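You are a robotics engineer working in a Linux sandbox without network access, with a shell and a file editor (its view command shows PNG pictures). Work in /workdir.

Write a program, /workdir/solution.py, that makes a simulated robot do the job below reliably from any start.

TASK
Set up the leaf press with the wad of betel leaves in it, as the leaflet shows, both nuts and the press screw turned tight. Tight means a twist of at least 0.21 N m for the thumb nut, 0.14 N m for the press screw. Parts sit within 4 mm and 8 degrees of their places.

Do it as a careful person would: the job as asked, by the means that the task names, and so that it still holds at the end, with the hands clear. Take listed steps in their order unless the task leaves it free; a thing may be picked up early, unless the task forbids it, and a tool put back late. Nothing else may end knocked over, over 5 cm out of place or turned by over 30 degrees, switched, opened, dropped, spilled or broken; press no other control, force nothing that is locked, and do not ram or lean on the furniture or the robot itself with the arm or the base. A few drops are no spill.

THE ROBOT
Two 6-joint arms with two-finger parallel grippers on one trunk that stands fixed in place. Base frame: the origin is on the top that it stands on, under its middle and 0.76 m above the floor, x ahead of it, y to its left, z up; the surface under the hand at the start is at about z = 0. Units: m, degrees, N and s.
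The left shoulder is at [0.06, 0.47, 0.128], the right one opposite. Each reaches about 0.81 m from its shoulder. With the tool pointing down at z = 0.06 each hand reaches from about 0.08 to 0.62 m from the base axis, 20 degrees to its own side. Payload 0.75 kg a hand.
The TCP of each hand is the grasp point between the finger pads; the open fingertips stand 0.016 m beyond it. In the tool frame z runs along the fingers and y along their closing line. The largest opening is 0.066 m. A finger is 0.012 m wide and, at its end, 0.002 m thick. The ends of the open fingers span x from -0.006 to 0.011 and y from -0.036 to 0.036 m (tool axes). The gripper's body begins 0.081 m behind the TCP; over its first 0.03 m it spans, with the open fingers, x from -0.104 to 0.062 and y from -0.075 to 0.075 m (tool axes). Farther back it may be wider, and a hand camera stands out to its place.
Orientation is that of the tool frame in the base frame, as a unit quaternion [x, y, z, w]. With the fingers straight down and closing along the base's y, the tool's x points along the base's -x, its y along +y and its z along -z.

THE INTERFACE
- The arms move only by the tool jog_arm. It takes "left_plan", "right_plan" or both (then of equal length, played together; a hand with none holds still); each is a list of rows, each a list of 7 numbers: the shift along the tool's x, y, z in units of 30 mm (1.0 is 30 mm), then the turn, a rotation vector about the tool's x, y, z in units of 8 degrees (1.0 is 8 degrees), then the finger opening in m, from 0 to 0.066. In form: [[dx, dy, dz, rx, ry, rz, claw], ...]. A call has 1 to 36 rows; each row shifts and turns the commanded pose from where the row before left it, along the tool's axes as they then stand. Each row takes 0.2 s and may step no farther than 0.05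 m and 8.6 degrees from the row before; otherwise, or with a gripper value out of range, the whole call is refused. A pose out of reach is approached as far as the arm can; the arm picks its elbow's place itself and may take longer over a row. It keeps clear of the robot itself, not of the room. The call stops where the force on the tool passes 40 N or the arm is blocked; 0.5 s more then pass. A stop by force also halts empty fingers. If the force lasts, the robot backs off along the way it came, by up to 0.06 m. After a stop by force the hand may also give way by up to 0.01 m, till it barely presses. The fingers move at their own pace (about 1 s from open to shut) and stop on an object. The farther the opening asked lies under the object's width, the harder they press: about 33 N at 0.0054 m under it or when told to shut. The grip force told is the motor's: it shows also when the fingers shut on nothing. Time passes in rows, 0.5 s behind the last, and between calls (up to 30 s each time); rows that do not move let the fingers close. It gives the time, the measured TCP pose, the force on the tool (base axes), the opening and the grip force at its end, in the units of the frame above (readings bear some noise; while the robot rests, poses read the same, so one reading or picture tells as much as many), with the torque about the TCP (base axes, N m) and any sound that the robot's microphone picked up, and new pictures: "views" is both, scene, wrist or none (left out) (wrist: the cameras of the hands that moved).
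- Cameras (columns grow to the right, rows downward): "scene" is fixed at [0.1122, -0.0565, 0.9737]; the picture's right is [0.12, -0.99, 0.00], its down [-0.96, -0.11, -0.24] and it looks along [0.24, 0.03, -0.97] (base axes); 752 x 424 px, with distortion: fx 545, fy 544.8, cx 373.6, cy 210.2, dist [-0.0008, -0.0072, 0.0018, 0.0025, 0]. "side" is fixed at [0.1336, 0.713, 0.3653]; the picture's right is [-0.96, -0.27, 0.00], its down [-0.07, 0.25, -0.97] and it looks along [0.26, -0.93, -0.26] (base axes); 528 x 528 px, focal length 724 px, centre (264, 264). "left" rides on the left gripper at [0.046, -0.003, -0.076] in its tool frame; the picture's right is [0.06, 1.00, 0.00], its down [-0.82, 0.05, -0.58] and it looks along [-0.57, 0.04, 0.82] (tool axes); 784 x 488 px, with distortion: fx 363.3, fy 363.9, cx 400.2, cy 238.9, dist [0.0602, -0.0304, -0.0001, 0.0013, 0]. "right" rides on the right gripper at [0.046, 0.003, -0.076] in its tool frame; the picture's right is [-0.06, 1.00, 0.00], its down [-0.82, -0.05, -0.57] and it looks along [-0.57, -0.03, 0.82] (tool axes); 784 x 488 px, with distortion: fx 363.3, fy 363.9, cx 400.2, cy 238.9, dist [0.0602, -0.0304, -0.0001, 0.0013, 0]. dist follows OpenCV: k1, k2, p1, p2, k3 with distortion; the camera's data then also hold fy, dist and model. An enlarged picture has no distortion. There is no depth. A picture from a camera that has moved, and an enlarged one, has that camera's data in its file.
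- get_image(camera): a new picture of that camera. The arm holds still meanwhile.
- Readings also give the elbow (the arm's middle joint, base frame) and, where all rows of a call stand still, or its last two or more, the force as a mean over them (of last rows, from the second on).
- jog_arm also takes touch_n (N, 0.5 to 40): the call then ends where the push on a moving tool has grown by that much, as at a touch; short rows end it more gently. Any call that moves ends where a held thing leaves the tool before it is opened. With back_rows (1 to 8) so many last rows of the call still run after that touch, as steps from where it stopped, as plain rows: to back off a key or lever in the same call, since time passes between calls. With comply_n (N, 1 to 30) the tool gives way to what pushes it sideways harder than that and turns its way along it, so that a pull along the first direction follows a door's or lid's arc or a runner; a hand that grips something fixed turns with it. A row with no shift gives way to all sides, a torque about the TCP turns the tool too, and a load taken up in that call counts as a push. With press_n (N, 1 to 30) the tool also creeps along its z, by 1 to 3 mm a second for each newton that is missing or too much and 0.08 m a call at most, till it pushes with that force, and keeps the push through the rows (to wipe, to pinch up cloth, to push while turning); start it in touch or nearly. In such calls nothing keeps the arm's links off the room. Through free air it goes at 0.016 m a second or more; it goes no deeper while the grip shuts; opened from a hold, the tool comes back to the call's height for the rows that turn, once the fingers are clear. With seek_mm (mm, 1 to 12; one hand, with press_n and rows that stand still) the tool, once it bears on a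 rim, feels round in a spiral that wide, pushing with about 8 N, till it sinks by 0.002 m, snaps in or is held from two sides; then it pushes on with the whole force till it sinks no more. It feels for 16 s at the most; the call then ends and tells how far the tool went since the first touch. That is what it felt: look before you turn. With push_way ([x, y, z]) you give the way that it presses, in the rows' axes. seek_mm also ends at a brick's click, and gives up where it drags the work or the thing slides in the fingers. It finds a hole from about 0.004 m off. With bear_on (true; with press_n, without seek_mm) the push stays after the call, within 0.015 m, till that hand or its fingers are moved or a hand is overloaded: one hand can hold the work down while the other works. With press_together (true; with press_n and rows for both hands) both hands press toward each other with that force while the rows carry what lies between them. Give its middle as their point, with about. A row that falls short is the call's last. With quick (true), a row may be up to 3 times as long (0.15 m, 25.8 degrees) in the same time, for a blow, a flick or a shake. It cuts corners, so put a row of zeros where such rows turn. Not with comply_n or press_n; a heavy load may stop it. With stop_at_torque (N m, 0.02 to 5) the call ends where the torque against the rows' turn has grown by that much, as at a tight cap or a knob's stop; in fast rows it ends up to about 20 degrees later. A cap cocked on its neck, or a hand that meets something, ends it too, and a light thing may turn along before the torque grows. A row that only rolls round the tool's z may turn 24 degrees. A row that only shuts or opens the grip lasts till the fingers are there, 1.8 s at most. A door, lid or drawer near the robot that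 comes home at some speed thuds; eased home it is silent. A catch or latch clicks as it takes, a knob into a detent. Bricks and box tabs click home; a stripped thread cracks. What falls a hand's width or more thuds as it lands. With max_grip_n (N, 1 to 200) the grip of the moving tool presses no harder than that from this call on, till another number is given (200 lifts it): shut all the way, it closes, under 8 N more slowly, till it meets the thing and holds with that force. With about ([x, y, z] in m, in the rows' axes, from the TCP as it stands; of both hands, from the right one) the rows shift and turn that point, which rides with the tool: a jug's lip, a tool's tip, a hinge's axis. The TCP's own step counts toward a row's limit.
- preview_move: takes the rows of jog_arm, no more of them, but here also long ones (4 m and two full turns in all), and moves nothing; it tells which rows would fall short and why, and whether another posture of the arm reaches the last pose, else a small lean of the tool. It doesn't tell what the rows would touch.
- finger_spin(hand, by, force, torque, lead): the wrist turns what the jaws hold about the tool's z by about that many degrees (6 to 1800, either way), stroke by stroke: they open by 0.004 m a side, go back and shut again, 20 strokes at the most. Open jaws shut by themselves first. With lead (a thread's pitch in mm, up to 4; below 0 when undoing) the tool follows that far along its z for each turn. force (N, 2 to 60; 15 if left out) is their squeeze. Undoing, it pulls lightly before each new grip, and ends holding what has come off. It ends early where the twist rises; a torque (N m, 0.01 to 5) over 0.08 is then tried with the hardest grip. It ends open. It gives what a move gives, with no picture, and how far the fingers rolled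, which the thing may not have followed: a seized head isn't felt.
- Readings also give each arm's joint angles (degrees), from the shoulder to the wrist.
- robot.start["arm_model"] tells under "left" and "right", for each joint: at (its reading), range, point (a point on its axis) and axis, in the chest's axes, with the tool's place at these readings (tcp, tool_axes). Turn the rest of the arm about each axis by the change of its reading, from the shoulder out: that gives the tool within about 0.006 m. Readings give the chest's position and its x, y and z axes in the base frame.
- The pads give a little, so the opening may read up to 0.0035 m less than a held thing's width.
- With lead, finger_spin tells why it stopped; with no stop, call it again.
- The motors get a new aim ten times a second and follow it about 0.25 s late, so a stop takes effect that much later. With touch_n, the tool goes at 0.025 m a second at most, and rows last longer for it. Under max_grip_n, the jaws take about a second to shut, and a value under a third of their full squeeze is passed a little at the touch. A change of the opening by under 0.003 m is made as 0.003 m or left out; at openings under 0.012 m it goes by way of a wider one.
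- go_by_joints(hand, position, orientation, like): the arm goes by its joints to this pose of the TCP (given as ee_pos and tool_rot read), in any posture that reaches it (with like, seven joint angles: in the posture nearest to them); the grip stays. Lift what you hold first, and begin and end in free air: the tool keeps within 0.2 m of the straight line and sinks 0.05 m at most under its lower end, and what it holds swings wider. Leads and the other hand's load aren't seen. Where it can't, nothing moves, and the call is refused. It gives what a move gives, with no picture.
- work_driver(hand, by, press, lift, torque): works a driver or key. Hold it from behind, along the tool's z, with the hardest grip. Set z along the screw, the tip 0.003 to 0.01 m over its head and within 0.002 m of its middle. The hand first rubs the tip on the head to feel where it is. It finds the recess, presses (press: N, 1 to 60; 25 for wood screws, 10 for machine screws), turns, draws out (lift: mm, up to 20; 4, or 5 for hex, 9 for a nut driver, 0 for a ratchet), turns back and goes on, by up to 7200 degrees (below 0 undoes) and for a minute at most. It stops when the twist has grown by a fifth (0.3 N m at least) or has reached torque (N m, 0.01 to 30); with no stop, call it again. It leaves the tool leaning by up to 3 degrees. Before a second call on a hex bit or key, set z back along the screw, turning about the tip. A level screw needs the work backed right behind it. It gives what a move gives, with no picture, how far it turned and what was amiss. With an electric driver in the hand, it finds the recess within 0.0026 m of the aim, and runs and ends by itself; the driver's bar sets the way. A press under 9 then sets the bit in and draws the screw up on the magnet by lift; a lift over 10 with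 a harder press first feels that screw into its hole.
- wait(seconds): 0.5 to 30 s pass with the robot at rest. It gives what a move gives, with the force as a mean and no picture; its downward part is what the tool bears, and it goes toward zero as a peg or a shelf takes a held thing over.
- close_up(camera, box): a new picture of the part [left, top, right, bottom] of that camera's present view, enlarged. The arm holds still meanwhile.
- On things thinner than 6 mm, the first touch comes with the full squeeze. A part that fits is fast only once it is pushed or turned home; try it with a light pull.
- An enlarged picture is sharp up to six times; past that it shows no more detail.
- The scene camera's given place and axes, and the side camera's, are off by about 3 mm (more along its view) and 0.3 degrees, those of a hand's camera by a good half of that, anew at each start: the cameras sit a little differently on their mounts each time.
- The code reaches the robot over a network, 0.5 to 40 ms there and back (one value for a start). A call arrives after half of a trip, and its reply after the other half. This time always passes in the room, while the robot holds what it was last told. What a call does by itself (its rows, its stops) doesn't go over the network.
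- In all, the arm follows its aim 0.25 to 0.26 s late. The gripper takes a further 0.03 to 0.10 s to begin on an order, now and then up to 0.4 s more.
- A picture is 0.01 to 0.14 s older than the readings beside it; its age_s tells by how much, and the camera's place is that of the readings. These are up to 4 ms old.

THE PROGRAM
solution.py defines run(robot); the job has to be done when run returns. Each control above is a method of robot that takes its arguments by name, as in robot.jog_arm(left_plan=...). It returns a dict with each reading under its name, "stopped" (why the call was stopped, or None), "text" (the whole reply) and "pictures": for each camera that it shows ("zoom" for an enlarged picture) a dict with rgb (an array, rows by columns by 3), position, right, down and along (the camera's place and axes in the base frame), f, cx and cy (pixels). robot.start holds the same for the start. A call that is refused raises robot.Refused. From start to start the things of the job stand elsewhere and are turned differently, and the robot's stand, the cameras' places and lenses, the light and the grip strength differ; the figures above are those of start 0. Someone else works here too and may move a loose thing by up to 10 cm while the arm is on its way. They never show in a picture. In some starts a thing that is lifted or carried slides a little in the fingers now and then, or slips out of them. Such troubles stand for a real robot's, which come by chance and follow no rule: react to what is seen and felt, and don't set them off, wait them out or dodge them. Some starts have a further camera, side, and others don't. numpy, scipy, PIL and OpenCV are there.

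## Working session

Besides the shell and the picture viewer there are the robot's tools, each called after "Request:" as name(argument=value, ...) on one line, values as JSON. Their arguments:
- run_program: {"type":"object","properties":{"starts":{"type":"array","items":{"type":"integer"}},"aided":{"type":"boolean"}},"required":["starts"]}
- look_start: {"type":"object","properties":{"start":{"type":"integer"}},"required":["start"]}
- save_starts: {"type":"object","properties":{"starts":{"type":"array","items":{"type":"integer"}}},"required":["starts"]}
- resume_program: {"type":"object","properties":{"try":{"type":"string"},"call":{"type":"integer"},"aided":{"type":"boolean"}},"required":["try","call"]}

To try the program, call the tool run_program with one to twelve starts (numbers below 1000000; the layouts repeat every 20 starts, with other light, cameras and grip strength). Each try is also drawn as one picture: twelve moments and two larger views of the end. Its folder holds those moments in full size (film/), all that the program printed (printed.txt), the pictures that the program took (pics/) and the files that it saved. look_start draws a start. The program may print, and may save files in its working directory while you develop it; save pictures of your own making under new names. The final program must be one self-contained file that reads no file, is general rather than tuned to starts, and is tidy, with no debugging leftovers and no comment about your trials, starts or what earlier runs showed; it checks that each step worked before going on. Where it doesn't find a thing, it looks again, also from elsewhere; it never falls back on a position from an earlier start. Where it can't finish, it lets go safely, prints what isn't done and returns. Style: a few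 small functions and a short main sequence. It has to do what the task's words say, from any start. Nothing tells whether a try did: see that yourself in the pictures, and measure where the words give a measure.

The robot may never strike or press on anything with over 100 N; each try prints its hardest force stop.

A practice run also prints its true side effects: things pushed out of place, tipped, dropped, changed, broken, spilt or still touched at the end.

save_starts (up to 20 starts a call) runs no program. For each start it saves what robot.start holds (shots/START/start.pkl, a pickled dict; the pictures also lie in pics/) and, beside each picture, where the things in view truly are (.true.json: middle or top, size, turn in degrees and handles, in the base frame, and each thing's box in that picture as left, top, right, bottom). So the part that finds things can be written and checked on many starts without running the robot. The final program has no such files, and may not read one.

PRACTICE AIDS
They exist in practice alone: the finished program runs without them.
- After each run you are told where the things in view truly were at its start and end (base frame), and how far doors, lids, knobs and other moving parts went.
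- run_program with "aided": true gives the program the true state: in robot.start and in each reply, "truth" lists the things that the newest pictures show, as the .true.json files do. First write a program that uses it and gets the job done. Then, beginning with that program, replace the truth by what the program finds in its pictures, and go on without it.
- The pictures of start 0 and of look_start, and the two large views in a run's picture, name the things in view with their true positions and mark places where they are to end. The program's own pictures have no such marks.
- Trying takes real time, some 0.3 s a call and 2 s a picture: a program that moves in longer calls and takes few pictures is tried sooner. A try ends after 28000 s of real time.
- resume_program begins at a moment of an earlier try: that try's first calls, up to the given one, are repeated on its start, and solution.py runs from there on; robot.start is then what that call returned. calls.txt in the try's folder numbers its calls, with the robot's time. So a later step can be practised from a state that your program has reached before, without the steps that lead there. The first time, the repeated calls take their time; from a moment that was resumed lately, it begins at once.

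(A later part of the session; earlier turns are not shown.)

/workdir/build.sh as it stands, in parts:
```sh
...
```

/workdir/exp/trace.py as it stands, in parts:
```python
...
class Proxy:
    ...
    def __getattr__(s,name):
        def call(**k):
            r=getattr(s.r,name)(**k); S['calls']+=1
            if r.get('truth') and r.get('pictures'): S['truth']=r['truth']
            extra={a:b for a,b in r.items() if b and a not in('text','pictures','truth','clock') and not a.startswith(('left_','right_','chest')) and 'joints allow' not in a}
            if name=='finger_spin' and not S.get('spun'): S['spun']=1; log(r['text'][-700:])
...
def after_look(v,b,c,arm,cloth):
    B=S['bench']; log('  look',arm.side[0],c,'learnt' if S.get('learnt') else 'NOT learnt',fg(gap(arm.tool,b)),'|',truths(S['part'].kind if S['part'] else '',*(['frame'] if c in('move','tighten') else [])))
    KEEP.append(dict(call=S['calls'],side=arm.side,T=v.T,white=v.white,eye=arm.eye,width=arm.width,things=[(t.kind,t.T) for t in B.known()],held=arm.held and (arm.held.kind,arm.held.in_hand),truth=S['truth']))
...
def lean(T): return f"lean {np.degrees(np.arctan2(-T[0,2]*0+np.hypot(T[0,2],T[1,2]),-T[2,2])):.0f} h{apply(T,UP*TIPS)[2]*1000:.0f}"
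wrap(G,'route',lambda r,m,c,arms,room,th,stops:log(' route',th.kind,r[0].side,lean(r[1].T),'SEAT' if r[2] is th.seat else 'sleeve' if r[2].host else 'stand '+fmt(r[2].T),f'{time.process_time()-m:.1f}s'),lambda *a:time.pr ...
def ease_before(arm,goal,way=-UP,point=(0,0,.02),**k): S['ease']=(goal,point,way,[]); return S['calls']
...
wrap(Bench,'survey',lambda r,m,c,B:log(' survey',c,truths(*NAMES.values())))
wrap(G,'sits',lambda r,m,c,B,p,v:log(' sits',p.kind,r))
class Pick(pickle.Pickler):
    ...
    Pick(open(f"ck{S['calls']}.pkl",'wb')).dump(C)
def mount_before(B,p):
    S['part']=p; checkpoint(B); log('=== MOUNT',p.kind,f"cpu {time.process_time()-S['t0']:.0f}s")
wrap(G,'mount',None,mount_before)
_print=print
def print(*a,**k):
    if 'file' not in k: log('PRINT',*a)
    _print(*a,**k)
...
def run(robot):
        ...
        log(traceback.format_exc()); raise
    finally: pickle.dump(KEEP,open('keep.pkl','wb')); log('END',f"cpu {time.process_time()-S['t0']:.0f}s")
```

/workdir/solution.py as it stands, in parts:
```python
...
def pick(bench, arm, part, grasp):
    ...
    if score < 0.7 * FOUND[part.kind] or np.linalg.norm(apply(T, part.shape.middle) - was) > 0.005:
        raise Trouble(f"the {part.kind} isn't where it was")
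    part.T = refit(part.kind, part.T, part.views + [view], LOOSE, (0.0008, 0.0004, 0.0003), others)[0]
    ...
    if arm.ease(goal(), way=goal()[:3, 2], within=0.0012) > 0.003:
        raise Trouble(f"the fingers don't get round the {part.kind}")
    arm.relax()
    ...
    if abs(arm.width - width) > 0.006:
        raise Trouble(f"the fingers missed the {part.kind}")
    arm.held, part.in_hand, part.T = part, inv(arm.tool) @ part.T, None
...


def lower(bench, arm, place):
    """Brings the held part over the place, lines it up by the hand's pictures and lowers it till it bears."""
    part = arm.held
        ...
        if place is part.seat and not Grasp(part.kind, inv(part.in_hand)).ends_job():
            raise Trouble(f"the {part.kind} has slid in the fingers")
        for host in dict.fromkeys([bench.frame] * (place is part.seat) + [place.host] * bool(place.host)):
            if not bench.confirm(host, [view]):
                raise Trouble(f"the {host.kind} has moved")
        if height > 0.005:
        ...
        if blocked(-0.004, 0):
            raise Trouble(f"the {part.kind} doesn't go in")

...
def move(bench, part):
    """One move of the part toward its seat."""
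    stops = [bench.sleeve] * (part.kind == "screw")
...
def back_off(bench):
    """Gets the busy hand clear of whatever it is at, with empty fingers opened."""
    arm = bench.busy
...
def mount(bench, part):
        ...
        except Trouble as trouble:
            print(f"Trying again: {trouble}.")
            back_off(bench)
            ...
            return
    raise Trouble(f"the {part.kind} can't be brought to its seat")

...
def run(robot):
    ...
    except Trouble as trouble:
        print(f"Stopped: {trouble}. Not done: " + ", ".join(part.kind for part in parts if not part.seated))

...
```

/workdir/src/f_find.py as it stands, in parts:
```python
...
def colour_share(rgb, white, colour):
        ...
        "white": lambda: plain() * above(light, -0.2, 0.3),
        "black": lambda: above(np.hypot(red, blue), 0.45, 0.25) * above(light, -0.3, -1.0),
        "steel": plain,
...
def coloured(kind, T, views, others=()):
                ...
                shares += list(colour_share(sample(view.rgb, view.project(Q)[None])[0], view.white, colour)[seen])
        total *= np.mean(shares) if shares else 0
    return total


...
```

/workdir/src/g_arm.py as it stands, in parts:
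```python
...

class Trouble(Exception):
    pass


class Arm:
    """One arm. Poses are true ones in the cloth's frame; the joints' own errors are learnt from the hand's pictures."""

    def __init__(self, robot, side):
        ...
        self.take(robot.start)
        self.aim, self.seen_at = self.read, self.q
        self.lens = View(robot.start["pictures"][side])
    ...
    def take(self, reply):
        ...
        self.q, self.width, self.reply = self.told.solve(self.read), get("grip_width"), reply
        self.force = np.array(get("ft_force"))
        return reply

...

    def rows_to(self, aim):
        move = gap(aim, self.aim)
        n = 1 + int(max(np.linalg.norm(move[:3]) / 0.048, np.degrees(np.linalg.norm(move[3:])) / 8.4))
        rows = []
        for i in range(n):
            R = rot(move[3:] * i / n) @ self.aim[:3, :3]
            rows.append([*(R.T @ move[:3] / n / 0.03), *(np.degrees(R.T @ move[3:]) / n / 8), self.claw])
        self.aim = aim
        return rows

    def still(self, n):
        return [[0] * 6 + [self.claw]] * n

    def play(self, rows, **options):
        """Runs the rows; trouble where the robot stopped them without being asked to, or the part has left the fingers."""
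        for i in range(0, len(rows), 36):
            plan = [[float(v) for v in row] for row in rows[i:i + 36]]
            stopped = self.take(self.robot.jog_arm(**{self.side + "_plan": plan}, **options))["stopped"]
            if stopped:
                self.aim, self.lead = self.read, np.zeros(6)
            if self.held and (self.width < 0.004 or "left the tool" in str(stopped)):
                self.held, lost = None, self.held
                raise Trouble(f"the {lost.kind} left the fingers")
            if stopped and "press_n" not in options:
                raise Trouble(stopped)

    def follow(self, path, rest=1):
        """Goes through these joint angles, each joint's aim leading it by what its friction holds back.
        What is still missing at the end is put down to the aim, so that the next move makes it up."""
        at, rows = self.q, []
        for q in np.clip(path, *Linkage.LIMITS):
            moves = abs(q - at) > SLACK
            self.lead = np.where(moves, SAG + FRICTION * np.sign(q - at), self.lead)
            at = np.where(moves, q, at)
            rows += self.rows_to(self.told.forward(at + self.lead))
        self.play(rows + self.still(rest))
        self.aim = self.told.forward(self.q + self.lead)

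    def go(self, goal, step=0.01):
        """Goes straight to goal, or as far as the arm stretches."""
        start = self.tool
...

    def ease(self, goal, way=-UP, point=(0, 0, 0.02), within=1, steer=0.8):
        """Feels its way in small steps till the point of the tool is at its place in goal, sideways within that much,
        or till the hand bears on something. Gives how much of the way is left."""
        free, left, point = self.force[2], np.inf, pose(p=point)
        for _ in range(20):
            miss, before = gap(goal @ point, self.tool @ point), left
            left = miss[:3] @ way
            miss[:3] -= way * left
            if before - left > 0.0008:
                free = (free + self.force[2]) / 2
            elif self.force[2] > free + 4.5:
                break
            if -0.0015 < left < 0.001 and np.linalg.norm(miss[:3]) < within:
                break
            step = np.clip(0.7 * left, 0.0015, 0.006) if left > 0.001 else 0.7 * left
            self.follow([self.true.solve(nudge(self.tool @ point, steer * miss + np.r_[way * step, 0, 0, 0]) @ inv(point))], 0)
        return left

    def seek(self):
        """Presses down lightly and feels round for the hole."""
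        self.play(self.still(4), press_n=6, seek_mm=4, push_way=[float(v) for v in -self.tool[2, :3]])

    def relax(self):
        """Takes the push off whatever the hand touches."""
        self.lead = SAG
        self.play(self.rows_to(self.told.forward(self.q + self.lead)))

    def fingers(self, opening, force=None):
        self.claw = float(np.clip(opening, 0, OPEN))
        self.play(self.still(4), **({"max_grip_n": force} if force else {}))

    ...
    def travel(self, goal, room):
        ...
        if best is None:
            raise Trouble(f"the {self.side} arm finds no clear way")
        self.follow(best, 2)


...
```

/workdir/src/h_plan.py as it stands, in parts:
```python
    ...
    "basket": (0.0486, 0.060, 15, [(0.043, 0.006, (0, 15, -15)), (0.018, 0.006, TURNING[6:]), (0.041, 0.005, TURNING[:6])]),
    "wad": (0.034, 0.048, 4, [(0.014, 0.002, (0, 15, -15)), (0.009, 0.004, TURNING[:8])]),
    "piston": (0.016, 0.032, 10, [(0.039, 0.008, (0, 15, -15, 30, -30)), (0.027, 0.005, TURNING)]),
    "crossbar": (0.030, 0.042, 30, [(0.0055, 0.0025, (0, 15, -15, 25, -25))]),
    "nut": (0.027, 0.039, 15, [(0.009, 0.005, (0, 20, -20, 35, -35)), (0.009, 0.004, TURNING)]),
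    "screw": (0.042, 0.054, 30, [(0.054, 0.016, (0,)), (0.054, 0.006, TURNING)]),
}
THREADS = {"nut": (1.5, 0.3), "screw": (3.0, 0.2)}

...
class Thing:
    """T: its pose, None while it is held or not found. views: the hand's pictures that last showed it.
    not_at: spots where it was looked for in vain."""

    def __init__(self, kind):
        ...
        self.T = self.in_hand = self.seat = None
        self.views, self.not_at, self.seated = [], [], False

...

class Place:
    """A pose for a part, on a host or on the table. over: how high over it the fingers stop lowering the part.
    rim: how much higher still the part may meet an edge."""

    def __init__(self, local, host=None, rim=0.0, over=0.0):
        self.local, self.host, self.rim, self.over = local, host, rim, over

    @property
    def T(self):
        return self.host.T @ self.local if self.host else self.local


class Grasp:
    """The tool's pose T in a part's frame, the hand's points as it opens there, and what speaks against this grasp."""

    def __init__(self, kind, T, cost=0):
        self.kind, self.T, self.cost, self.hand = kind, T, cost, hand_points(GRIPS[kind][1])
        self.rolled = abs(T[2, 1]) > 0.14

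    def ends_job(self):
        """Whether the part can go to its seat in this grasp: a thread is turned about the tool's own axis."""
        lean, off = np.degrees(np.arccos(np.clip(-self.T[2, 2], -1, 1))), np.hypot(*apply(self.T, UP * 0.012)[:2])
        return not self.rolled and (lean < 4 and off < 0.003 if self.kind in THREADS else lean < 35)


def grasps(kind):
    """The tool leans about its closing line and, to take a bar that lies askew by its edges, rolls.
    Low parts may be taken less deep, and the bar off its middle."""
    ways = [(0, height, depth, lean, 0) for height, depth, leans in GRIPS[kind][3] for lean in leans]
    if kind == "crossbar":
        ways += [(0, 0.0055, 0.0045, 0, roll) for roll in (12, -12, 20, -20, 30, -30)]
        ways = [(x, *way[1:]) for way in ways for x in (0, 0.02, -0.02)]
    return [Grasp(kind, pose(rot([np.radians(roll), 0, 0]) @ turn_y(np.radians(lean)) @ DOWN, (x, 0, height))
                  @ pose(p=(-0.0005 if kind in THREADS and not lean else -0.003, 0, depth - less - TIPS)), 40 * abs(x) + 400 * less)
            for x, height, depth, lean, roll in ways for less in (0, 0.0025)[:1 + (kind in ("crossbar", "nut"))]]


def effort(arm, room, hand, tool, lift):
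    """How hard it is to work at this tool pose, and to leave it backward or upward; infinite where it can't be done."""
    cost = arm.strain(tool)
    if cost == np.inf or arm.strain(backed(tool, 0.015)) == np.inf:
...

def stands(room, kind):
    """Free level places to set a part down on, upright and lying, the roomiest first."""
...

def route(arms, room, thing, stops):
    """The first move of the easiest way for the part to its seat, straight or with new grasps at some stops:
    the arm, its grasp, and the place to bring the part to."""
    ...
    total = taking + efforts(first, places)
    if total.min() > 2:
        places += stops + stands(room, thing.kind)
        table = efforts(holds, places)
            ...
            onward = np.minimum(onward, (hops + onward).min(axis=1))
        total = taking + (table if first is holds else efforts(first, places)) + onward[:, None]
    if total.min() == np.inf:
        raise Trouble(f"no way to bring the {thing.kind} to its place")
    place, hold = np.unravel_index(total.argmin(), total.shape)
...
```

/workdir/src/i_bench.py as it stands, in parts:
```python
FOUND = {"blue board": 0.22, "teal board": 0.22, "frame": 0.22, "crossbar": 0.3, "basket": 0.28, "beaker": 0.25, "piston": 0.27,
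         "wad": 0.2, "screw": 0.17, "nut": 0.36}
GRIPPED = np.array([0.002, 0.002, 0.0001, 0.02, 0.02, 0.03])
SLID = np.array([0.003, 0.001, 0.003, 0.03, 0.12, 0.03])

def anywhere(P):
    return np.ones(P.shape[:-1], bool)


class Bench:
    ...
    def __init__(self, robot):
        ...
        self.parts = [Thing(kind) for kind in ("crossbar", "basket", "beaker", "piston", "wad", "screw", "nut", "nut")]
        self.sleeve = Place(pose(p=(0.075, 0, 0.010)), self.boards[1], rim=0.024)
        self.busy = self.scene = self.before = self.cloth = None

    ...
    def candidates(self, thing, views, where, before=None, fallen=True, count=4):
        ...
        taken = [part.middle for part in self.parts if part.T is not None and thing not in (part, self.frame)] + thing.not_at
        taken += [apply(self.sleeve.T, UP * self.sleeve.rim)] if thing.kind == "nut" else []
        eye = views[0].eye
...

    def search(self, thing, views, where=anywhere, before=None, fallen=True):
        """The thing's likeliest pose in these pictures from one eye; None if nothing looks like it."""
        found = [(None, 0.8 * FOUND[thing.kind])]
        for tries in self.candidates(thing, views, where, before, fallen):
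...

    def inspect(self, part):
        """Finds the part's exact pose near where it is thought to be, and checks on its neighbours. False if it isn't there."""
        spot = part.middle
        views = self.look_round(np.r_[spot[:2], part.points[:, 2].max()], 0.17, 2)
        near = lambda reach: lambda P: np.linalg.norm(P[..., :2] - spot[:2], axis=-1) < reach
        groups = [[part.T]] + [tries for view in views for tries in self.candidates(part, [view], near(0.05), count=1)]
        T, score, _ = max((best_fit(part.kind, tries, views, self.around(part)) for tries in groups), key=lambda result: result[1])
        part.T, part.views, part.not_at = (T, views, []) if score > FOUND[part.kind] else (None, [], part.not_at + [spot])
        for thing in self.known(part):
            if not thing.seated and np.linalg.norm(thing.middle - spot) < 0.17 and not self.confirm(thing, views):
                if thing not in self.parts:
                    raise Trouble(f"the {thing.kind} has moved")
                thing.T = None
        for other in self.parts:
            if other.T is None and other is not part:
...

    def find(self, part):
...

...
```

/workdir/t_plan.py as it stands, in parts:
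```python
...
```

```bash
cd /workdir && cp -r src /tmp/src_old && python3 - <<'E'
import re
def sub(f,a,b,n=1):
    s=open(f).read(); assert s.count(a)>=1,(f,a); open(f,'w').write(s.replace(a,b) if n==0 else s.replace(a,b,n))
f='src/g_arm.py'
sub(f,'''class Trouble(Exception):
    pass
''','''class Trouble(Exception):
    """A step didn't work."""


class Moved(Trouble):
    """The frame or a board isn't where it was."""
''')
sub(f,"self.aim, self.seen_at = self.read, self.q","self.aim = self.seen_at = self.q")
sub(f,'''        self.force = np.array(get("ft_force"))
''','''        self.force, self.twist = np.array(get("ft_force")), -self.read[:3, 2] @ get("moment")
''')
s=open(f).read()
a=s.index("    def rows_to(self, aim):"); b=s.index("    def go(self, goal")
s=s[:a]+'''    def rows_to(self, aim):
        """The rows that take the commanded pose to that of these joint angles."""
        start = self.told.forward(self.aim)
        move, self.aim = gap(self.told.forward(aim), start), aim
        n = 1 + int(max(np.linalg.norm(move[:3]) / 0.048, np.degrees(np.linalg.norm(move[3:])) / 8.4))
        axes = [rot(move[3:] * i / n) @ start[:3, :3] for i in range(n)]
        return [[*(move[:3] @ R / n / 0.03), *(np.degrees(move[3:] @ R) / n / 8), self.claw] for R in axes]

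    def still(self, n):
        return [[0] * 6 + [self.claw]] * n

    def play(self, rows, may_stop=False, **options):
        """Runs the rows and tells whether they were stopped. Trouble where they shouldn't be, or the part has left the fingers."""
        for i in range(0, len(rows), 36):
            plan = [[float(v) for v in row] for row in rows[i:i + 36]]
            stopped = self.take(self.robot.jog_arm(**{self.side + "_plan": plan}, **options))["stopped"]
            if stopped or "press_n" in options:
                self.aim, self.lead = self.q, np.zeros(6)
            if self.held and (self.width < 0.004 or "left the tool" in str(stopped)):
                self.held, lost = None, self.held
                raise Trouble(f"the {lost.kind} left the fingers")
            if stopped and not may_stop:
                raise Trouble(stopped)
        return bool(stopped)

    def follow(self, path, rest=1):
        """Goes through these joint angles. Each joint's aim leads it by what its friction holds back,
        and by what it fell short of in the last move."""
        at, short, rows = self.q, self.aim - self.q - self.lead, []
        for q in np.clip(path, *Linkage.LIMITS):
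            moves = abs(q - at) > SLACK
            self.lead = np.where(moves, SAG + FRICTION * np.sign(q - at), self.lead)
            at = np.where(moves, q, at)
            rows += self.rows_to(at + self.lead + short)
        self.play(rows + self.still(rest))

    def roll(self, angle, rest=0, **options):
        """Turns the last joint alone."""
        n = 1 + int(abs(np.degrees(angle)) / 24)
        self.aim = self.aim + angle * np.eye(6)[5]
        return self.play([[0] * 5 + [np.degrees(angle) / n / 8, self.claw]] * n + self.still(rest), **options)

'''+s[b:]
a=s.index("    def ease(self"); b=s.index("    def fingers(self")
s=s[:a]+'''    def ease(self, goal, way=-UP, point=(0, 0, 0.02), within=1, steer=0.8):
        """Feels its way in small steps till the point of the tool is at its place in goal, or till the hand bears on something.
        Where it arrives too far to the side, it takes a new run-up. Gives how much of the way is left."""
        free, left, point, run_ups = max(1, -self.force @ way), np.inf, pose(p=point), 2
        for _ in range(25):
            miss, before, push = gap(goal @ point, self.tool @ point), left, -self.force @ way
            left = miss[:3] @ way
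            miss[:3] -= way * left
            if 0.0008 < before - left < 1:
                free = (free + push) / 2
            elif push > free + 4.5:
                break
            step = np.clip(0.7 * left, 0.0015, 0.006)
            if left < 0.001:
                if not run_ups or max(np.linalg.norm(miss[:3]), -left / 2) < within:
                    break
                step, run_ups = left - 0.005, run_ups - 1
            self.follow([self.true.solve(nudge(self.tool @ point, steer * miss + np.r_[way * step, 0, 0, 0]) @ inv(point))], 0)
        return left

    def seek(self):
        """Presses down lightly and feels round for the hole."""
        self.play(self.still(4), may_stop=True, press_n=6, seek_mm=4, push_way=[float(v) for v in -self.tool[2, :3]])

    def relax(self):
        """Takes the push off whatever the hand touches."""
        self.lead = SAG
        self.play(self.rows_to(self.q + self.lead))

'''+s[b:]
s=s.replace('''            raise Trouble(f"the {self.side} arm finds no clear way")
''','''            raise Trouble(f"the {self.side} arm finds no clear way")
        self.lead = self.aim - self.q
''')
open(f,'w').write(s)

f='src/f_find.py'
sub(f,'"black": lambda: above(np.hypot(red, blue), 0.45, 0.25) * above(light, -0.3, -1.0),','"black": lambda: above(np.hypot(red, blue), 0.45, 0.25) * above(light, -0.25, -0.7),')
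sub(f,"        total *= np.mean(shares) if shares else 0\n    return total\n","        total *= np.mean(shares) if shares else 0\n    return total ** (1 / len(LOOKS[kind][-1]))\n")

f='src/h_plan.py'
sub(f,'''"wad": (0.034, 0.048, 4, [(0.014, 0.002, (0, 15, -15)), (0.009''','''"wad": (0.033, 0.048, 4, [(0.011, 0.0035, (0, 15, -15)), (0.009''')
sub(f,"[(0.039, 0.008, (0, 15, -15, 30, -30))","[(0.039, 0.007, (0, 15, -15, 30, -30))")
sub(f,'''[(0.009, 0.005, (0, 20, -20, 35, -35))''','''[(0.009, 0.005, (0, 6, -6, 20, -20, 35, -35))''')
sub(f,'''"screw": (0.042, 0.054, 30, [(0.054, 0.016, (0,)), (0.054, 0.006, TURNING)]),''','''"screw": (0.040, 0.056, 30, [(0.054, 0.010, (0, 6, -6, 20, -20)), (0.054, 0.008, TURNING)]),''')
sub(f,'''THREADS = {"nut": (1.5, 0.3), "screw": (3.0, 0.2)}''','''# kind: how far it goes down its thread, the thread's pitch, and the twist that is asked for
THREADS = {"nut": (0.0065, 0.00125, 0.21), "screw": (0.018, 0.003, 0.14)}''')
sub(f,'''    not_at: spots where it was looked for in vain."""''','''    not_at: spots where it was looked for in vain. askew: it may lie tilted without showing it."""''')
sub(f,"self.views, self.not_at, self.seated = [], [], False","self.views, self.not_at, self.seated, self.askew = [], [], False, False")
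s=open(f).read()
a=s.index("class Place:"); b=s.index("def stands(")
s=s[:a]+'''class Place:
    """A pose for a part, on a host or on the table. rim: how high over it the part may meet an edge.
    floor: how high over it the finger ends have to stay."""

    def __init__(self, local, host=None, rim=0.0, floor=-1.0):
        self.local, self.host, self.rim, self.floor = local, host, rim, floor

    @property
    def T(self):
        return self.host.T @ self.local if self.host else self.local

    def fall(self, grasp):
        """From how high a part in this grasp has to be let go."""
        return max(0.006 * grasp.rolled, self.floor - apply(grasp.T, grasp.hand)[:, 2].min())


class Grasp:
    """The tool's pose T in a part's frame, the hand's points as it opens there, and what speaks against this grasp."""

    def __init__(self, kind, T, cost=0):
        self.T, self.cost, self.hand = T, cost, hand_points(GRIPS[kind][1])
        self.lean, self.rolled = np.degrees(np.arccos(np.clip(-T[2, 2], -1, 1))), abs(T[2, 1]) > 0.14
        self.may_seat = not self.rolled and self.lean < (100 if kind in THREADS else 35)


def grasps(kind):
    """The tool leans about its closing line and, to take a bar that lies askew by its edges, rolls.
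    Low parts may be taken less deep, and the bar off its middle."""
    ways = [(0, height, depth, lean, 0) for height, depth, leans in GRIPS[kind][3] for lean in leans]
    if kind == "crossbar":
        ways += [(0, 0.0055, 0.0045, 0, roll) for roll in (12, -12, 20, -20, 30, -30)]
        ways = [(x, *way[1:]) for way in ways for x in (0, 0.02, -0.02)]
    return [Grasp(kind, pose(rot([np.radians(roll), 0, 0]) @ turn_y(np.radians(lean)) @ DOWN, (x, 0, height))
                  @ pose(p=(-0.0005 if kind in THREADS and abs(lean) < 10 else -0.003, 0, depth - less - TIPS)),
                  40 * abs(x) + 400 * less + 0.3 * (0 < abs(lean) < 10))
            for x, height, depth, lean, roll in ways for less in (0, 0.0025)[:1 + (kind in ("crossbar", "nut"))]]


def effort(arm, room, hand, tool, lift):
    """How hard it is to work at this tool pose, and to leave it backward or upward; infinite where it can't be done."""
    cost = arm.strain(tool)
    if cost == np.inf or arm.strain(backed(tool, 0.015)) == np.inf:
        return np.inf
    P = apply(tool, hand)
    margin = min(room.clearance(P), room.clearance(P - 0.02 * tool[:3, 2]))
    return max(cost, arm.strain(lifted(tool, lift))) + (np.inf, 2.5, 0.8, 0.2, 0)[margin] + 25 * room.trespass(P)


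def best_spin(arm, grasp, room, thing, place=None, lift=0.03):
    """The effort of taking the part with this grasp, or of leaving it at the place, and the part's easiest turn for that."""
    if place is thing.seat and not grasp.may_seat:
        return np.inf, 0
    T, lift = (lifted(place.T, place.fall(grasp)), max(0, place.rim - place.fall(grasp)) + 0.012) if place else (thing.T, lift)
    tools = [(spun(T, angle) @ grasp.T, angle) for angle in thing.spins(T)]
    return min((effort(arm, room, grasp.hand, tool, lift) + 0.05 * abs(arm.true.solve(tool) - arm.q).max(), angle) for tool, angle in tools)


'''+s[b:]
s=s.replace('''def route(arms, room, thing, stops):
    """The first move of the easiest way for the part to its seat, straight or with new grasps at some stops:''','''def route(arms, room, thing):
    """The first move of the easiest way for the part to its seat, straight or with new grasps at stops on the table:''')
s=s.replace("    if total.min() > 2:\n        places += stops + stands(room, thing.kind)","    if total.min() > 2.5 or thing.askew:\n        places += stands(room, thing.kind)")
s=s.replace("        total = taking + (table if first is holds else efforts(first, places)) + onward[:, None]\n","        total = taking + (table if first is holds else efforts(first, places)) + onward[:, None]\n        total[0] += 50 * thing.askew\n")
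open(f,'w').write(s)

f='src/i_bench.py'
sub(f,'"screw": 0.17, "nut": 0.36}','"screw": 0.22, "nut": 0.46}')
sub(f,'''        self.sleeve = Place(pose(p=(0.075, 0, 0.010)), self.boards[1], rim=0.024)
''','')
sub(f,'''[apply(self.sleeve.T, UP * self.sleeve.rim)] if''','''[apply(self.boards[1].T, SLEEVE)] if''')
sub(f,'GRIPPED =','SLEEVE = (0.075, 0, 0.034)\nGRIPPED =')
s=open(f).read()
a=s.index("    def inspect(self"); b=s.index("    def check_hand(")
s=s[:a]+'''    def inspect(self, part):
        """Finds the part's exact pose near where it is thought to be, and checks on its neighbours. False if it isn't there."""
        spot = part.middle
        views, T, score = self.look_round(np.r_[spot[:2], part.points[:, 2].max()], 0.17, 2), None, 0
        if views:
            groups = [[part.T]] + [tries for view in views for tries in self.candidates(part, [view], near(spot, 0.05), count=1)]
            T, score, _ = max((best_fit(part.kind, tries, views, self.around(part)) for tries in groups), key=lambda result: result[1])
        part.T, part.views, part.not_at = (T, views, []) if score > FOUND[part.kind] else (None, [], part.not_at + [spot])
        for thing in self.known(part) if views else ():
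            if not thing.seated and np.linalg.norm(thing.middle - spot) < 0.17 and not self.confirm(thing, views):
                if thing not in self.parts:
                    raise Moved(f"the {thing.kind} has moved")
                T = self.search(thing, views[-1:], near(thing.middle, 0.12), least=1.1)
                thing.T = thing.T if T is None else T
        return part.T is not None

    def sightings(self, part):
        """Poses that the part may have: where it was, where the scene has changed, in its seat, anywhere in the scene
        camera's pictures, and anywhere in those of the hands."""
        yield part.T
        self.survey()
        yield self.search(part, self.scene, before=self.before)
        yield part.seat.T
        for _ in range(3):
            yield self.search(part, self.scene)
        for y in (-0.28, -0.1, 0.1, 0.28):
            for x in (0.15, 0.3, 0.45):
                for view in self.look_round(np.array([x, y, 0]), 0.28, 1):
                    yield self.search(part, [view], least=1)

    def find(self, part):
        """Makes sure of the part's pose."""
        for part.T in self.sightings(part):
            if part.T is not None and self.inspect(part):
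                return
        part.not_at = []
        raise Trouble(f"the {part.kind} isn't to be found")

'''+s[b:]
s=s.replace('''def anywhere(P):
    return np.ones(P.shape[:-1], bool)
''','''def near(spot, reach):
    return lambda P: np.linalg.norm(P[..., :2] - spot[:2], axis=-1) < reach
''')
s=s.replace("where=anywhere, before=None, fallen=True):","where=near(UP, 1), before=None, fallen=True, least=0.75):").replace("found = [(None, 0.8 * FOUND[thing.kind])]","found = [(None, least * FOUND[thing.kind])]")
open(f,'w').write(s)
E
cat > src/j_job.py <<'E'
STROKE = np.radians(142)
WRIST_FRICTION = 0.14
ON_THREAD = np.array([0.002, 0.002, 0.001, 0.01, 0.01, 0.01])


def approach(bench, arm, part, grasp, lift=0.03):
    """Brings the open hand up to the part and makes sure that it is still there. Gives the tool's pose for the grasp."""
    bench.use(arm)
    spin, was = best_spin(arm, grasp, bench.room(part), part, lift=lift)[1], part.middle
    tool, arm.claw = spun(part.T, spin) @ grasp.T, GRIPS[part.kind][1]
    arm.travel(arm.toward(tool, backed(tool, 0.035)), bench.room())
    view, others = arm.look(bench.cloth), bench.around(part)
    T, score, sight = best_fit(part.kind, [part.T], [view], others)
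    if score < 0.6 * FOUND[part.kind] or np.linalg.norm(apply(T, part.shape.middle) - was) > 0.005:
        raise Trouble(f"the {part.kind} isn't where it was")
    part.T = refit(part.kind, part.T, part.views + [view], LOOSE, (0.0008, 0.0004, 0.0003), others)[0]
    return spun(part.T, spin) @ grasp.T


def clasp(arm, part, tool):
    """Feels its way to this tool pose and shuts the fingers on the part."""
    width, _, force, _ = GRIPS[part.kind]
    if arm.ease(tool, way=tool[:3, 2], within=0.0013) > 0.003:
        raise Trouble(f"the fingers don't get round the {part.kind}")
    arm.relax()
    arm.fingers(0, force)
    if abs(arm.width - width) > 0.006:
        raise Trouble(f"the fingers missed the {part.kind}")


def pick(bench, part):
    room = bench.room(part)
    part.askew = part.kind == "wad" and np.ptp(room.ground(part.points)) > 0.003
    arm, grasp, _ = route(bench.arms, room, part)
    clasp(arm, part, approach(bench, arm, part, grasp))
    arm.held, part.in_hand, part.T = part, inv(arm.tool) @ part.T, None
    bench.check_hand(carried=False)
    arm.go(lifted(arm.tool, 0.05))


def lower(bench, arm, place):
    """Brings the held part over the place, lines it up by the hand's pictures and lowers it till it bears."""
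    bench.use(arm)
    part = arm.held
    grasp = lambda: Grasp(part.kind, inv(part.in_hand))
    spin = best_spin(arm, grasp(), bench.room(), part, place)[1]
    goal = lambda height: lifted(spun(place.T, spin), height) @ inv(part.in_hand)
    down = lambda height, **how: arm.ease(goal(height), point=part.in_hand[:3, 3], **how) + height
    arm.travel(arm.toward(goal(place.rim), goal(place.rim + 0.028)), bench.room())
    for height, within in ((0.012, 1), (0.003, 0.001 if place.host else 0.003)):
        view = bench.check_hand()
        if place is part.seat and not grasp().may_seat:
            raise Trouble(f"the {part.kind} has slid in the fingers")
        for host in dict.fromkeys([bench.frame, place.host]) if place.host else ():
            if not bench.confirm(host, [view]):
                raise Moved(f"the {host.kind} has moved")
        down(place.rim + height, within=within)
    fall = place.fall(grasp())
    if place.rim - 0.004 > max(fall, 0.003):
        down(place.rim - 0.004)
    blocked = lambda steer: down(fall or -0.004, steer=steer) > max(fall + 0.0025, 0.55 * place.rim)
    if blocked(0.8 if fall else 0.2) and place.host:
        arm.seek()
        if blocked(0):
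            raise Trouble(f"the {part.kind} doesn't go in")


def let_go(arm):
    part = arm.held
    arm.relax()
    arm.held, part.T = None, arm.tool @ part.in_hand
    arm.fingers(arm.width + 0.01)
    arm.go(backed(arm.tool, 0.035))


def put(bench, arm, place):
    part = arm.held
    lower(bench, arm, place)
    let_go(arm)
    part.T = place.T


def wrench(arm, twist):
    """Turns on in small steps with the hardest grip, till the wrist bears well over this twist. False if it doesn't."""
    arm.fingers(0, 200)
    for _ in range(15):
        arm.roll(np.radians(1.5), rest=2)
        if arm.twist > 1.25 * twist + WRIST_FRICTION:
            return True
    return False


def tighten(bench, part):
    """Turns a nut or the screw down its thread, stroke by stroke, till it is tight."""
    room, (_, pitch, twist) = bench.room(part), THREADS[part.kind]
    holds = [(arm, grasp) for grasp in grasps(part.kind) if grasp.lean < 10 for arm in bench.arms]
    efforts = [best_spin(arm, grasp, room, part, lift=0)[0] + grasp.cost for arm, grasp in holds]
    if min(efforts) == np.inf:
        raise Trouble(f"no hand can turn the {part.kind}")
    arm, grasp = holds[np.argmin(efforts)]
    tool = approach(bench, arm, part, grasp, lift=0)
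    tool = spun(tool, -STROKE - arm.true.solve(tool)[5])
    start = part.middle
    for _ in range(14):
        arm.roll(-STROKE - arm.q[5], rest=1)
        view = arm.look(bench.cloth)
        bench.confirm(bench.frame, [view])
        part.T = best_fit(part.kind, [part.T], [view], bench.around(part), ON_THREAD)[0]
        clasp(arm, part, pose(tool[:3, :3], tool[:3, 3] + part.middle - start))
        stopped = arm.roll(2 * STROKE, may_stop=True, stop_at_torque=0.12)
        part.T = lifted(part.T, -pitch * (arm.q[5] + STROKE) / (2 * np.pi))
        tight = stopped and wrench(arm, twist)
        arm.relax()
        arm.fingers(GRIPS[part.kind][1] + 0.002)
        if tight:
            arm.go(backed(arm.tool, 0.035))
            return arm
    raise Trouble(f"the {part.kind} doesn't come tight")


def sits(bench, part, views):
    """Whether these pictures show the part where it belongs in the end."""
    bench.confirm(bench.frame, views)
    home = lifted(part.seat.T, -THREADS.get(part.kind, [0])[0])
    T, score, _ = best_fit(part.kind, [home], views, bench.around(part))
    off = gap(T, home)
    part.seated = score > 0.7 * FOUND[part.kind] and np.linalg.norm(off[:3]) < 0.004 and np.linalg.norm(off[3:5]) < 0.12
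    part.T = home if part.seated else part.T
    return part.seated


def move(bench, part):
    """One move of the part toward its seat."""
    if not any(arm.held for arm in bench.arms):
        bench.find(part)
        off = gap(part.T, part.seat.T)
        there = np.linalg.norm(off[:2]) < 0.006 and part.T[2, 2] > 0.95 and -0.025 < off[2] < 0.012
        if there and part.kind in THREADS:
            sits(bench, part, [tighten(bench, part).look(bench.cloth)])
            return
        if there and sits(bench, part, part.views):
            return
        pick(bench, part)
    arm, _, place = route(bench.arms, bench.room(), part)
    put(bench, arm, place)
    if place is part.seat and part.kind not in THREADS:
        sits(bench, part, [arm.look(bench.cloth)])


def back_off(bench):
    """Gets the busy hand clear of whatever it is at, with empty fingers opened."""
    arm = bench.busy
    if arm:
        arm.relax()
        if not arm.held:
            arm.fingers(max(arm.claw, arm.width + 0.01))
        arm.go(lifted(arm.tool, 0.05) if arm.held else backed(arm.tool, 0.05))


def mount(bench, part):
    """Brings the part to its seat, and tries again where a move doesn't work."""
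    troubles, last = [], None
    for _ in range(16):
        try:
            if last:
                back_off(bench)
            if isinstance(last, Moved):
                bench.survey()
            last = None
            move(bench, part)
        except Trouble as trouble:
            last = trouble
            troubles.append(str(trouble))
            if troubles.count(str(trouble)) == 4:
                raise
            print(f"Trying again: {trouble}.")
        if part.seated:
            return
    raise Trouble(f"the {part.kind} can't be brought to its seat")


def withdraw(bench):
    """Sets down what is held and parks the hands."""
    back_off(bench)
    for arm in bench.arms:
        if arm.held:
            room, grasp = bench.room(), Grasp(arm.held.kind, inv(arm.held.in_hand))
            put(bench, arm, min(stands(room, arm.held.kind), key=lambda place: best_spin(arm, grasp, room, arm.held, place)[0]))
    bench.use(None)


def steps(bench):
    """The parts in the leaflet's order, each with its seat. A nut's and the screw's is the start of the thread."""
    crossbar, basket, beaker, piston, wad, screw, nut, other_nut = bench.parts
    beaker.seat = Place(pose(p=(0, 0, 0.016)), bench.frame, rim=0.005)
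    basket.seat = Place(pose(p=(0, 0, 0.0225)), beaker, rim=0.03)
    wad.seat = Place(pose(p=(0, 0, 0.002)), basket, rim=0.047, floor=0.049)
    piston.seat = Place(pose(p=(0, 0, 0.0197)), basket, rim=0.029)
    crossbar.seat = Place(pose(p=(0, 0, 0.117)), bench.frame, rim=0.026)
    nut.seat = Place(pose(p=(-0.062, 0, 0.134)), bench.frame, rim=0.009)
    other_nut.seat = Place(pose(p=(0.062, 0, 0.134)), bench.frame, rim=0.009)
    screw.seat = Place(pose(p=(0, 0, 0.008)), crossbar, rim=0.006)
    return [beaker, basket, wad, piston, crossbar, nut, other_nut, screw]


def run(robot):
    bench = Bench(robot)
    parts = steps(bench)
    try:
        bench.begin()
        for part in parts:
            mount(bench, part)
    except Trouble as trouble:
        print(f"Stopped: {trouble}. Not done: " + ", ".join(part.kind for part in parts if not part.seated))
    for _ in range(3):
        try:
            return withdraw(bench)
        except Trouble as trouble:
            print(f"The hands aren't parked yet: {trouble}.")
E
python3 - <<'E'
def sub(f,a,b):
    s=open(f).read(); assert a in s,(f,a); open(f,'w').write(s.replace(a,b))
f='/workdir/exp/trace.py'
sub(f,"arms,room,th,stops:log","arms,room,th:log")
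sub(f,"'sleeve' if r[2].host else ","")
sub(f,"wrap(G,'sits',","wrap(Arm,'roll',lambda r,m,c,arm,a,**k:log('  roll',c,f'{np.degrees(a):.0f} J6 {np.degrees(arm.q[5]):.1f} twist {arm.twist:.2f} w{arm.width*1000:.1f} F',v3(arm.force),v3((arm.tool-m)[:3,3]*1000),'STOP'*r),lambda arm,*a,**k:arm.tool)\nwrap(G,'sits',")
sub(f,"and 'joints allow' not in a}","and 'joints allow' not in a and not a.startswith('stopped in')}")
sub(f,"finally: pickle.dump(KEEP,open('keep.pkl','wb')); log('END',f\"cpu {time.process_time()-S['t0']:.0f}s\")","finally: pickle.dump(KEEP,open('keep.pkl','wb')); log('END',f\"cpu {time.process_time()-S['t0']:.0f}s mem\",__import__('resource').getrusage(0).ru_maxrss//1024)")
sub('/workdir/t_plan.py',",[B.sleeve]*(p.kind=='screw'))",")")
sub('/workdir/t_plan.py',"'sleeve' if pl.host else ","")
E
time ./py t_plan.py start
```

```text
006_start21
   crossbar r l0 c0.8 0.1+0.6 SEAT 0.2
006_start23
   crossbar r l15 c0.0 0.1+0.1 SEAT 0.2
006_start24
   crossbar r l12 c0.0 2.5+0.1 [ 385 -104]t0 | r l0 c0.0 0.0+0.1 SEAT 2.2
006_start25
   crossbar r l15 c0.0 0.1+0.1 SEAT 0.2
006_start27
   crossbar r l25 c0.8 2.5+0.2 SEAT 1.8
   nut r l0 c1.0 0.4+0.0 [160 -85]t0 | l l0 c0.0 0.0+0.0 SEAT 9.2
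006_start28
   crossbar no way to bring the crossbar to its place 1.8
   screw no way to bring the screw to its place 1.2
real	0m42.169s
user	0m50.289s
sys	0m0.396s
```

```bash
cd /workdir && cat > t_why2.py <<'E'
from t_why import *
for name,views,truth in scenes():
    B,parts=setup(name,views); print(name,B.boards[1].T[:3,3],B.room().far)
    p=parts[4]; print(p.T)
    p.T=pose(turn_z(np.arctan2(p.T[1,0],p.T[0,0])),(*p.T[:2,3],.008))
    for q in parts[:4]: q.T=q.seat.T
    room=B.room(p)
    for arm in B.arms:
        print('  ',arm.side,' '.join(f"{g.lean:.0f}:{best_spin(arm,g,room,p)[0]:.1f}/{best_spin(arm,g,room,p,p.seat)[0]:.1f}".replace('inf','-') for g in grasps(p.kind)))
    im=cv2.applyColorMap((np.clip(B.room().height/.06,0,1)*255).astype(np.uint8)[::-1,::-1],2)[60:520,300:900]
    mont([im,cv2.resize(views[0].rgb[:,:,::-1],None,fx=1.08,fy=1.08)],2)
E
./py t_why2.py start28; sed -i "s/p.kind=='crossbar'/p.kind in('crossbar','screw','nut')/" t_plan.py; ./py t_plan.py start21 start23 start24
```

```text
006_start28 [ 0.30 -0.18 -0.00] 0.46186233123868703
[[-0.20 -0.98  0.02  0.43]
 [ 0.98 -0.20 -0.02 -0.15]
 [ 0.02  0.01  1.00 -0.00]
 [ 0.00  0.00  0.00  1.00]]
   left 0:-/0.1 0:-/0.1 0:-/0.9 0:-/1.0 0:-/0.1 0:-/0.1 15:-/1.5 15:-/1.5 15:-/1.4 15:-/1.4 15:-/1.6 15:-/1.6 15:-/0.1 15:-/0.1 15:-/0.1 15:-/0.1 15:-/0.1 15:-/0.1 25:-/1.2 25:-/1.2 25:-/1.0 25:-/1.0 25:-/1.3 25:-/1.3 25:-/0.2 25:-/0.2 25:-/0.2 25:-/0.2 25:-/0.2 25:-/0.2 12:-/- 12:-/- 12:-/- 12:-/- 12:-/- 12:-/- 12:-/- 12:-/- 12:-/- 12:-/- 12:-/- 12:-/- 20:-/- 20:-/- 20:-/- 20:-/- 20:-/- 20:-/- 20:-/- 20:-/- 20:-/- 20:-/- 20:-/- 20:-/- 30:-/- 30:-/- 30:-/- 30:-/- 30:-/- 30:-/- 30:-/- 30:-/- 30:-/- 30:-/- 30:-/- 30:-/-
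   right 0:0.1/0.1 0:0.1/0.1 0:0.1/0.1 0:0.1/0.1 0:0.1/0.1 0:0.1/0.1 15:0.1/0.1 15:0.1/0.1 15:0.1/0.1 15:0.1/0.1 15:0.1/0.1 15:0.1/0.1 15:0.1/0.1 15:0.1/0.1 15:0.1/0.1 15:0.1/0.1 15:0.1/0.1 15:0.1/0.1 25:-/0.2 25:0.2/0.2 25:1.0/0.2 25:0.1/0.2 25:-/0.2 25:0.1/0.2 25:-/0.2 25:0.2/0.2 25:-/0.2 25:0.2/0.2 25:1.0/0.2 25:0.2/0.2 12:-/- 12:-/- 12:2.6/- 12:2.6/- 12:-/- 12:-/- 12:-/- 12:-/- 12:-/- 12:-/- 12:2.6/- 12:0.9/- 20:-/- 20:-/- 20:-/- 20:-/- 20:-/- 20:-/- 20:-/- 20:-/- 20:-/- 20:-/- 20:-/- 20:-/- 30:-/- 30:-/- 30:-/- 30:-/- 30:-/- 30:-/- 30:-/- 30:-/- 30:-/- 30:-/- 30:-/- 30:-/-
006_start21
   crossbar r l0 c0.8 0.1+0.6 SEAT 0.2
   nut r l0 c0.0 0.1+0.0 SEAT 1.2
   nut l l20 c0.0 0.1+0.1 SEAT 1.1
   screw l l75 c0.0 0.3+0.8 SEAT 0.3
006_start23
   crossbar r l15 c0.0 0.1+0.1 SEAT 0.2
   nut r l20 c0.0 0.1+0.1 SEAT 1.2
   nut r l20 c0.0 0.1+0.1 SEAT 1.0
   screw r l60 c0.0 0.2+0.6 SEAT 0.3
006_start24
   crossbar r l12 c0.0 2.5+0.1 [ 385 -104]t0 | r l0 c0.0 0.0+0.1 SEAT 2.2
   nut r l0 c0.0 0.1+0.0 SEAT 1.1
   nut r l0 c0.0 0.0+0.0 SEAT 1.2
   screw r l75 c0.0 0.8+0.8 SEAT 0.3
```

View /workdir/v/a.png

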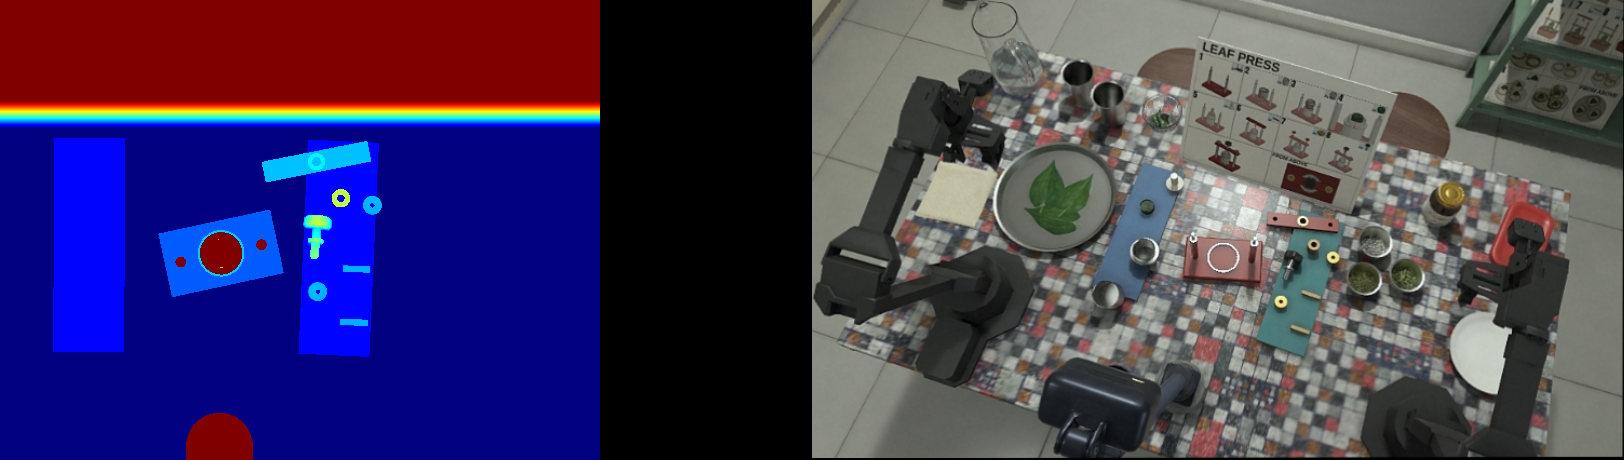

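```bash
cd /workdir && python3 - <<'E'
def sub(f,a,b):
    s=open(f).read(); assert a in s,(f,a); open(f,'w').write(s.replace(a,b))
f='/workdir/exp/trace.py'
sub(f,"            r=getattr(s.r,name)(**k); S['calls']+=1\n","            if S['calls']>S.get('cap',1100) or S.get('prints',0)>S.get('pcap',6): raise SystemError('dev cap')\n            r=getattr(s.r,name)(**k); S['calls']+=1; S['clock']=r.get('clock',0)\n")
sub(f,"    if 'file' not in k: log('PRINT',*a)","    if 'file' not in k: log('PRINT',*a); S['prints']=S.get('prints',0)+1")
sub(f,"def mount_before(B,p):\n    S['part']=p; checkpoint(B); log('=== MOUNT',p.kind,","def mount_before(B,p):\n    S['part']=p; checkpoint(B); log('=== MOUNT',p.kind,f\"t {S.get('clock',0):.0f}\",")
sub(f,"wrap(G,'mount',None,mount_before)","wrap(G,'mount',None,mount_before)\nwrap(G,'tighten',None,lambda B,p:(checkpoint(B),log('=== TIGHTEN',p.kind)))")
sub(f,"if c in('move','tighten')","if c in('move','tighten') and S['part'].kind in THREADS")
E
./build.sh exp/trace.py
```

```text
(no output)
```

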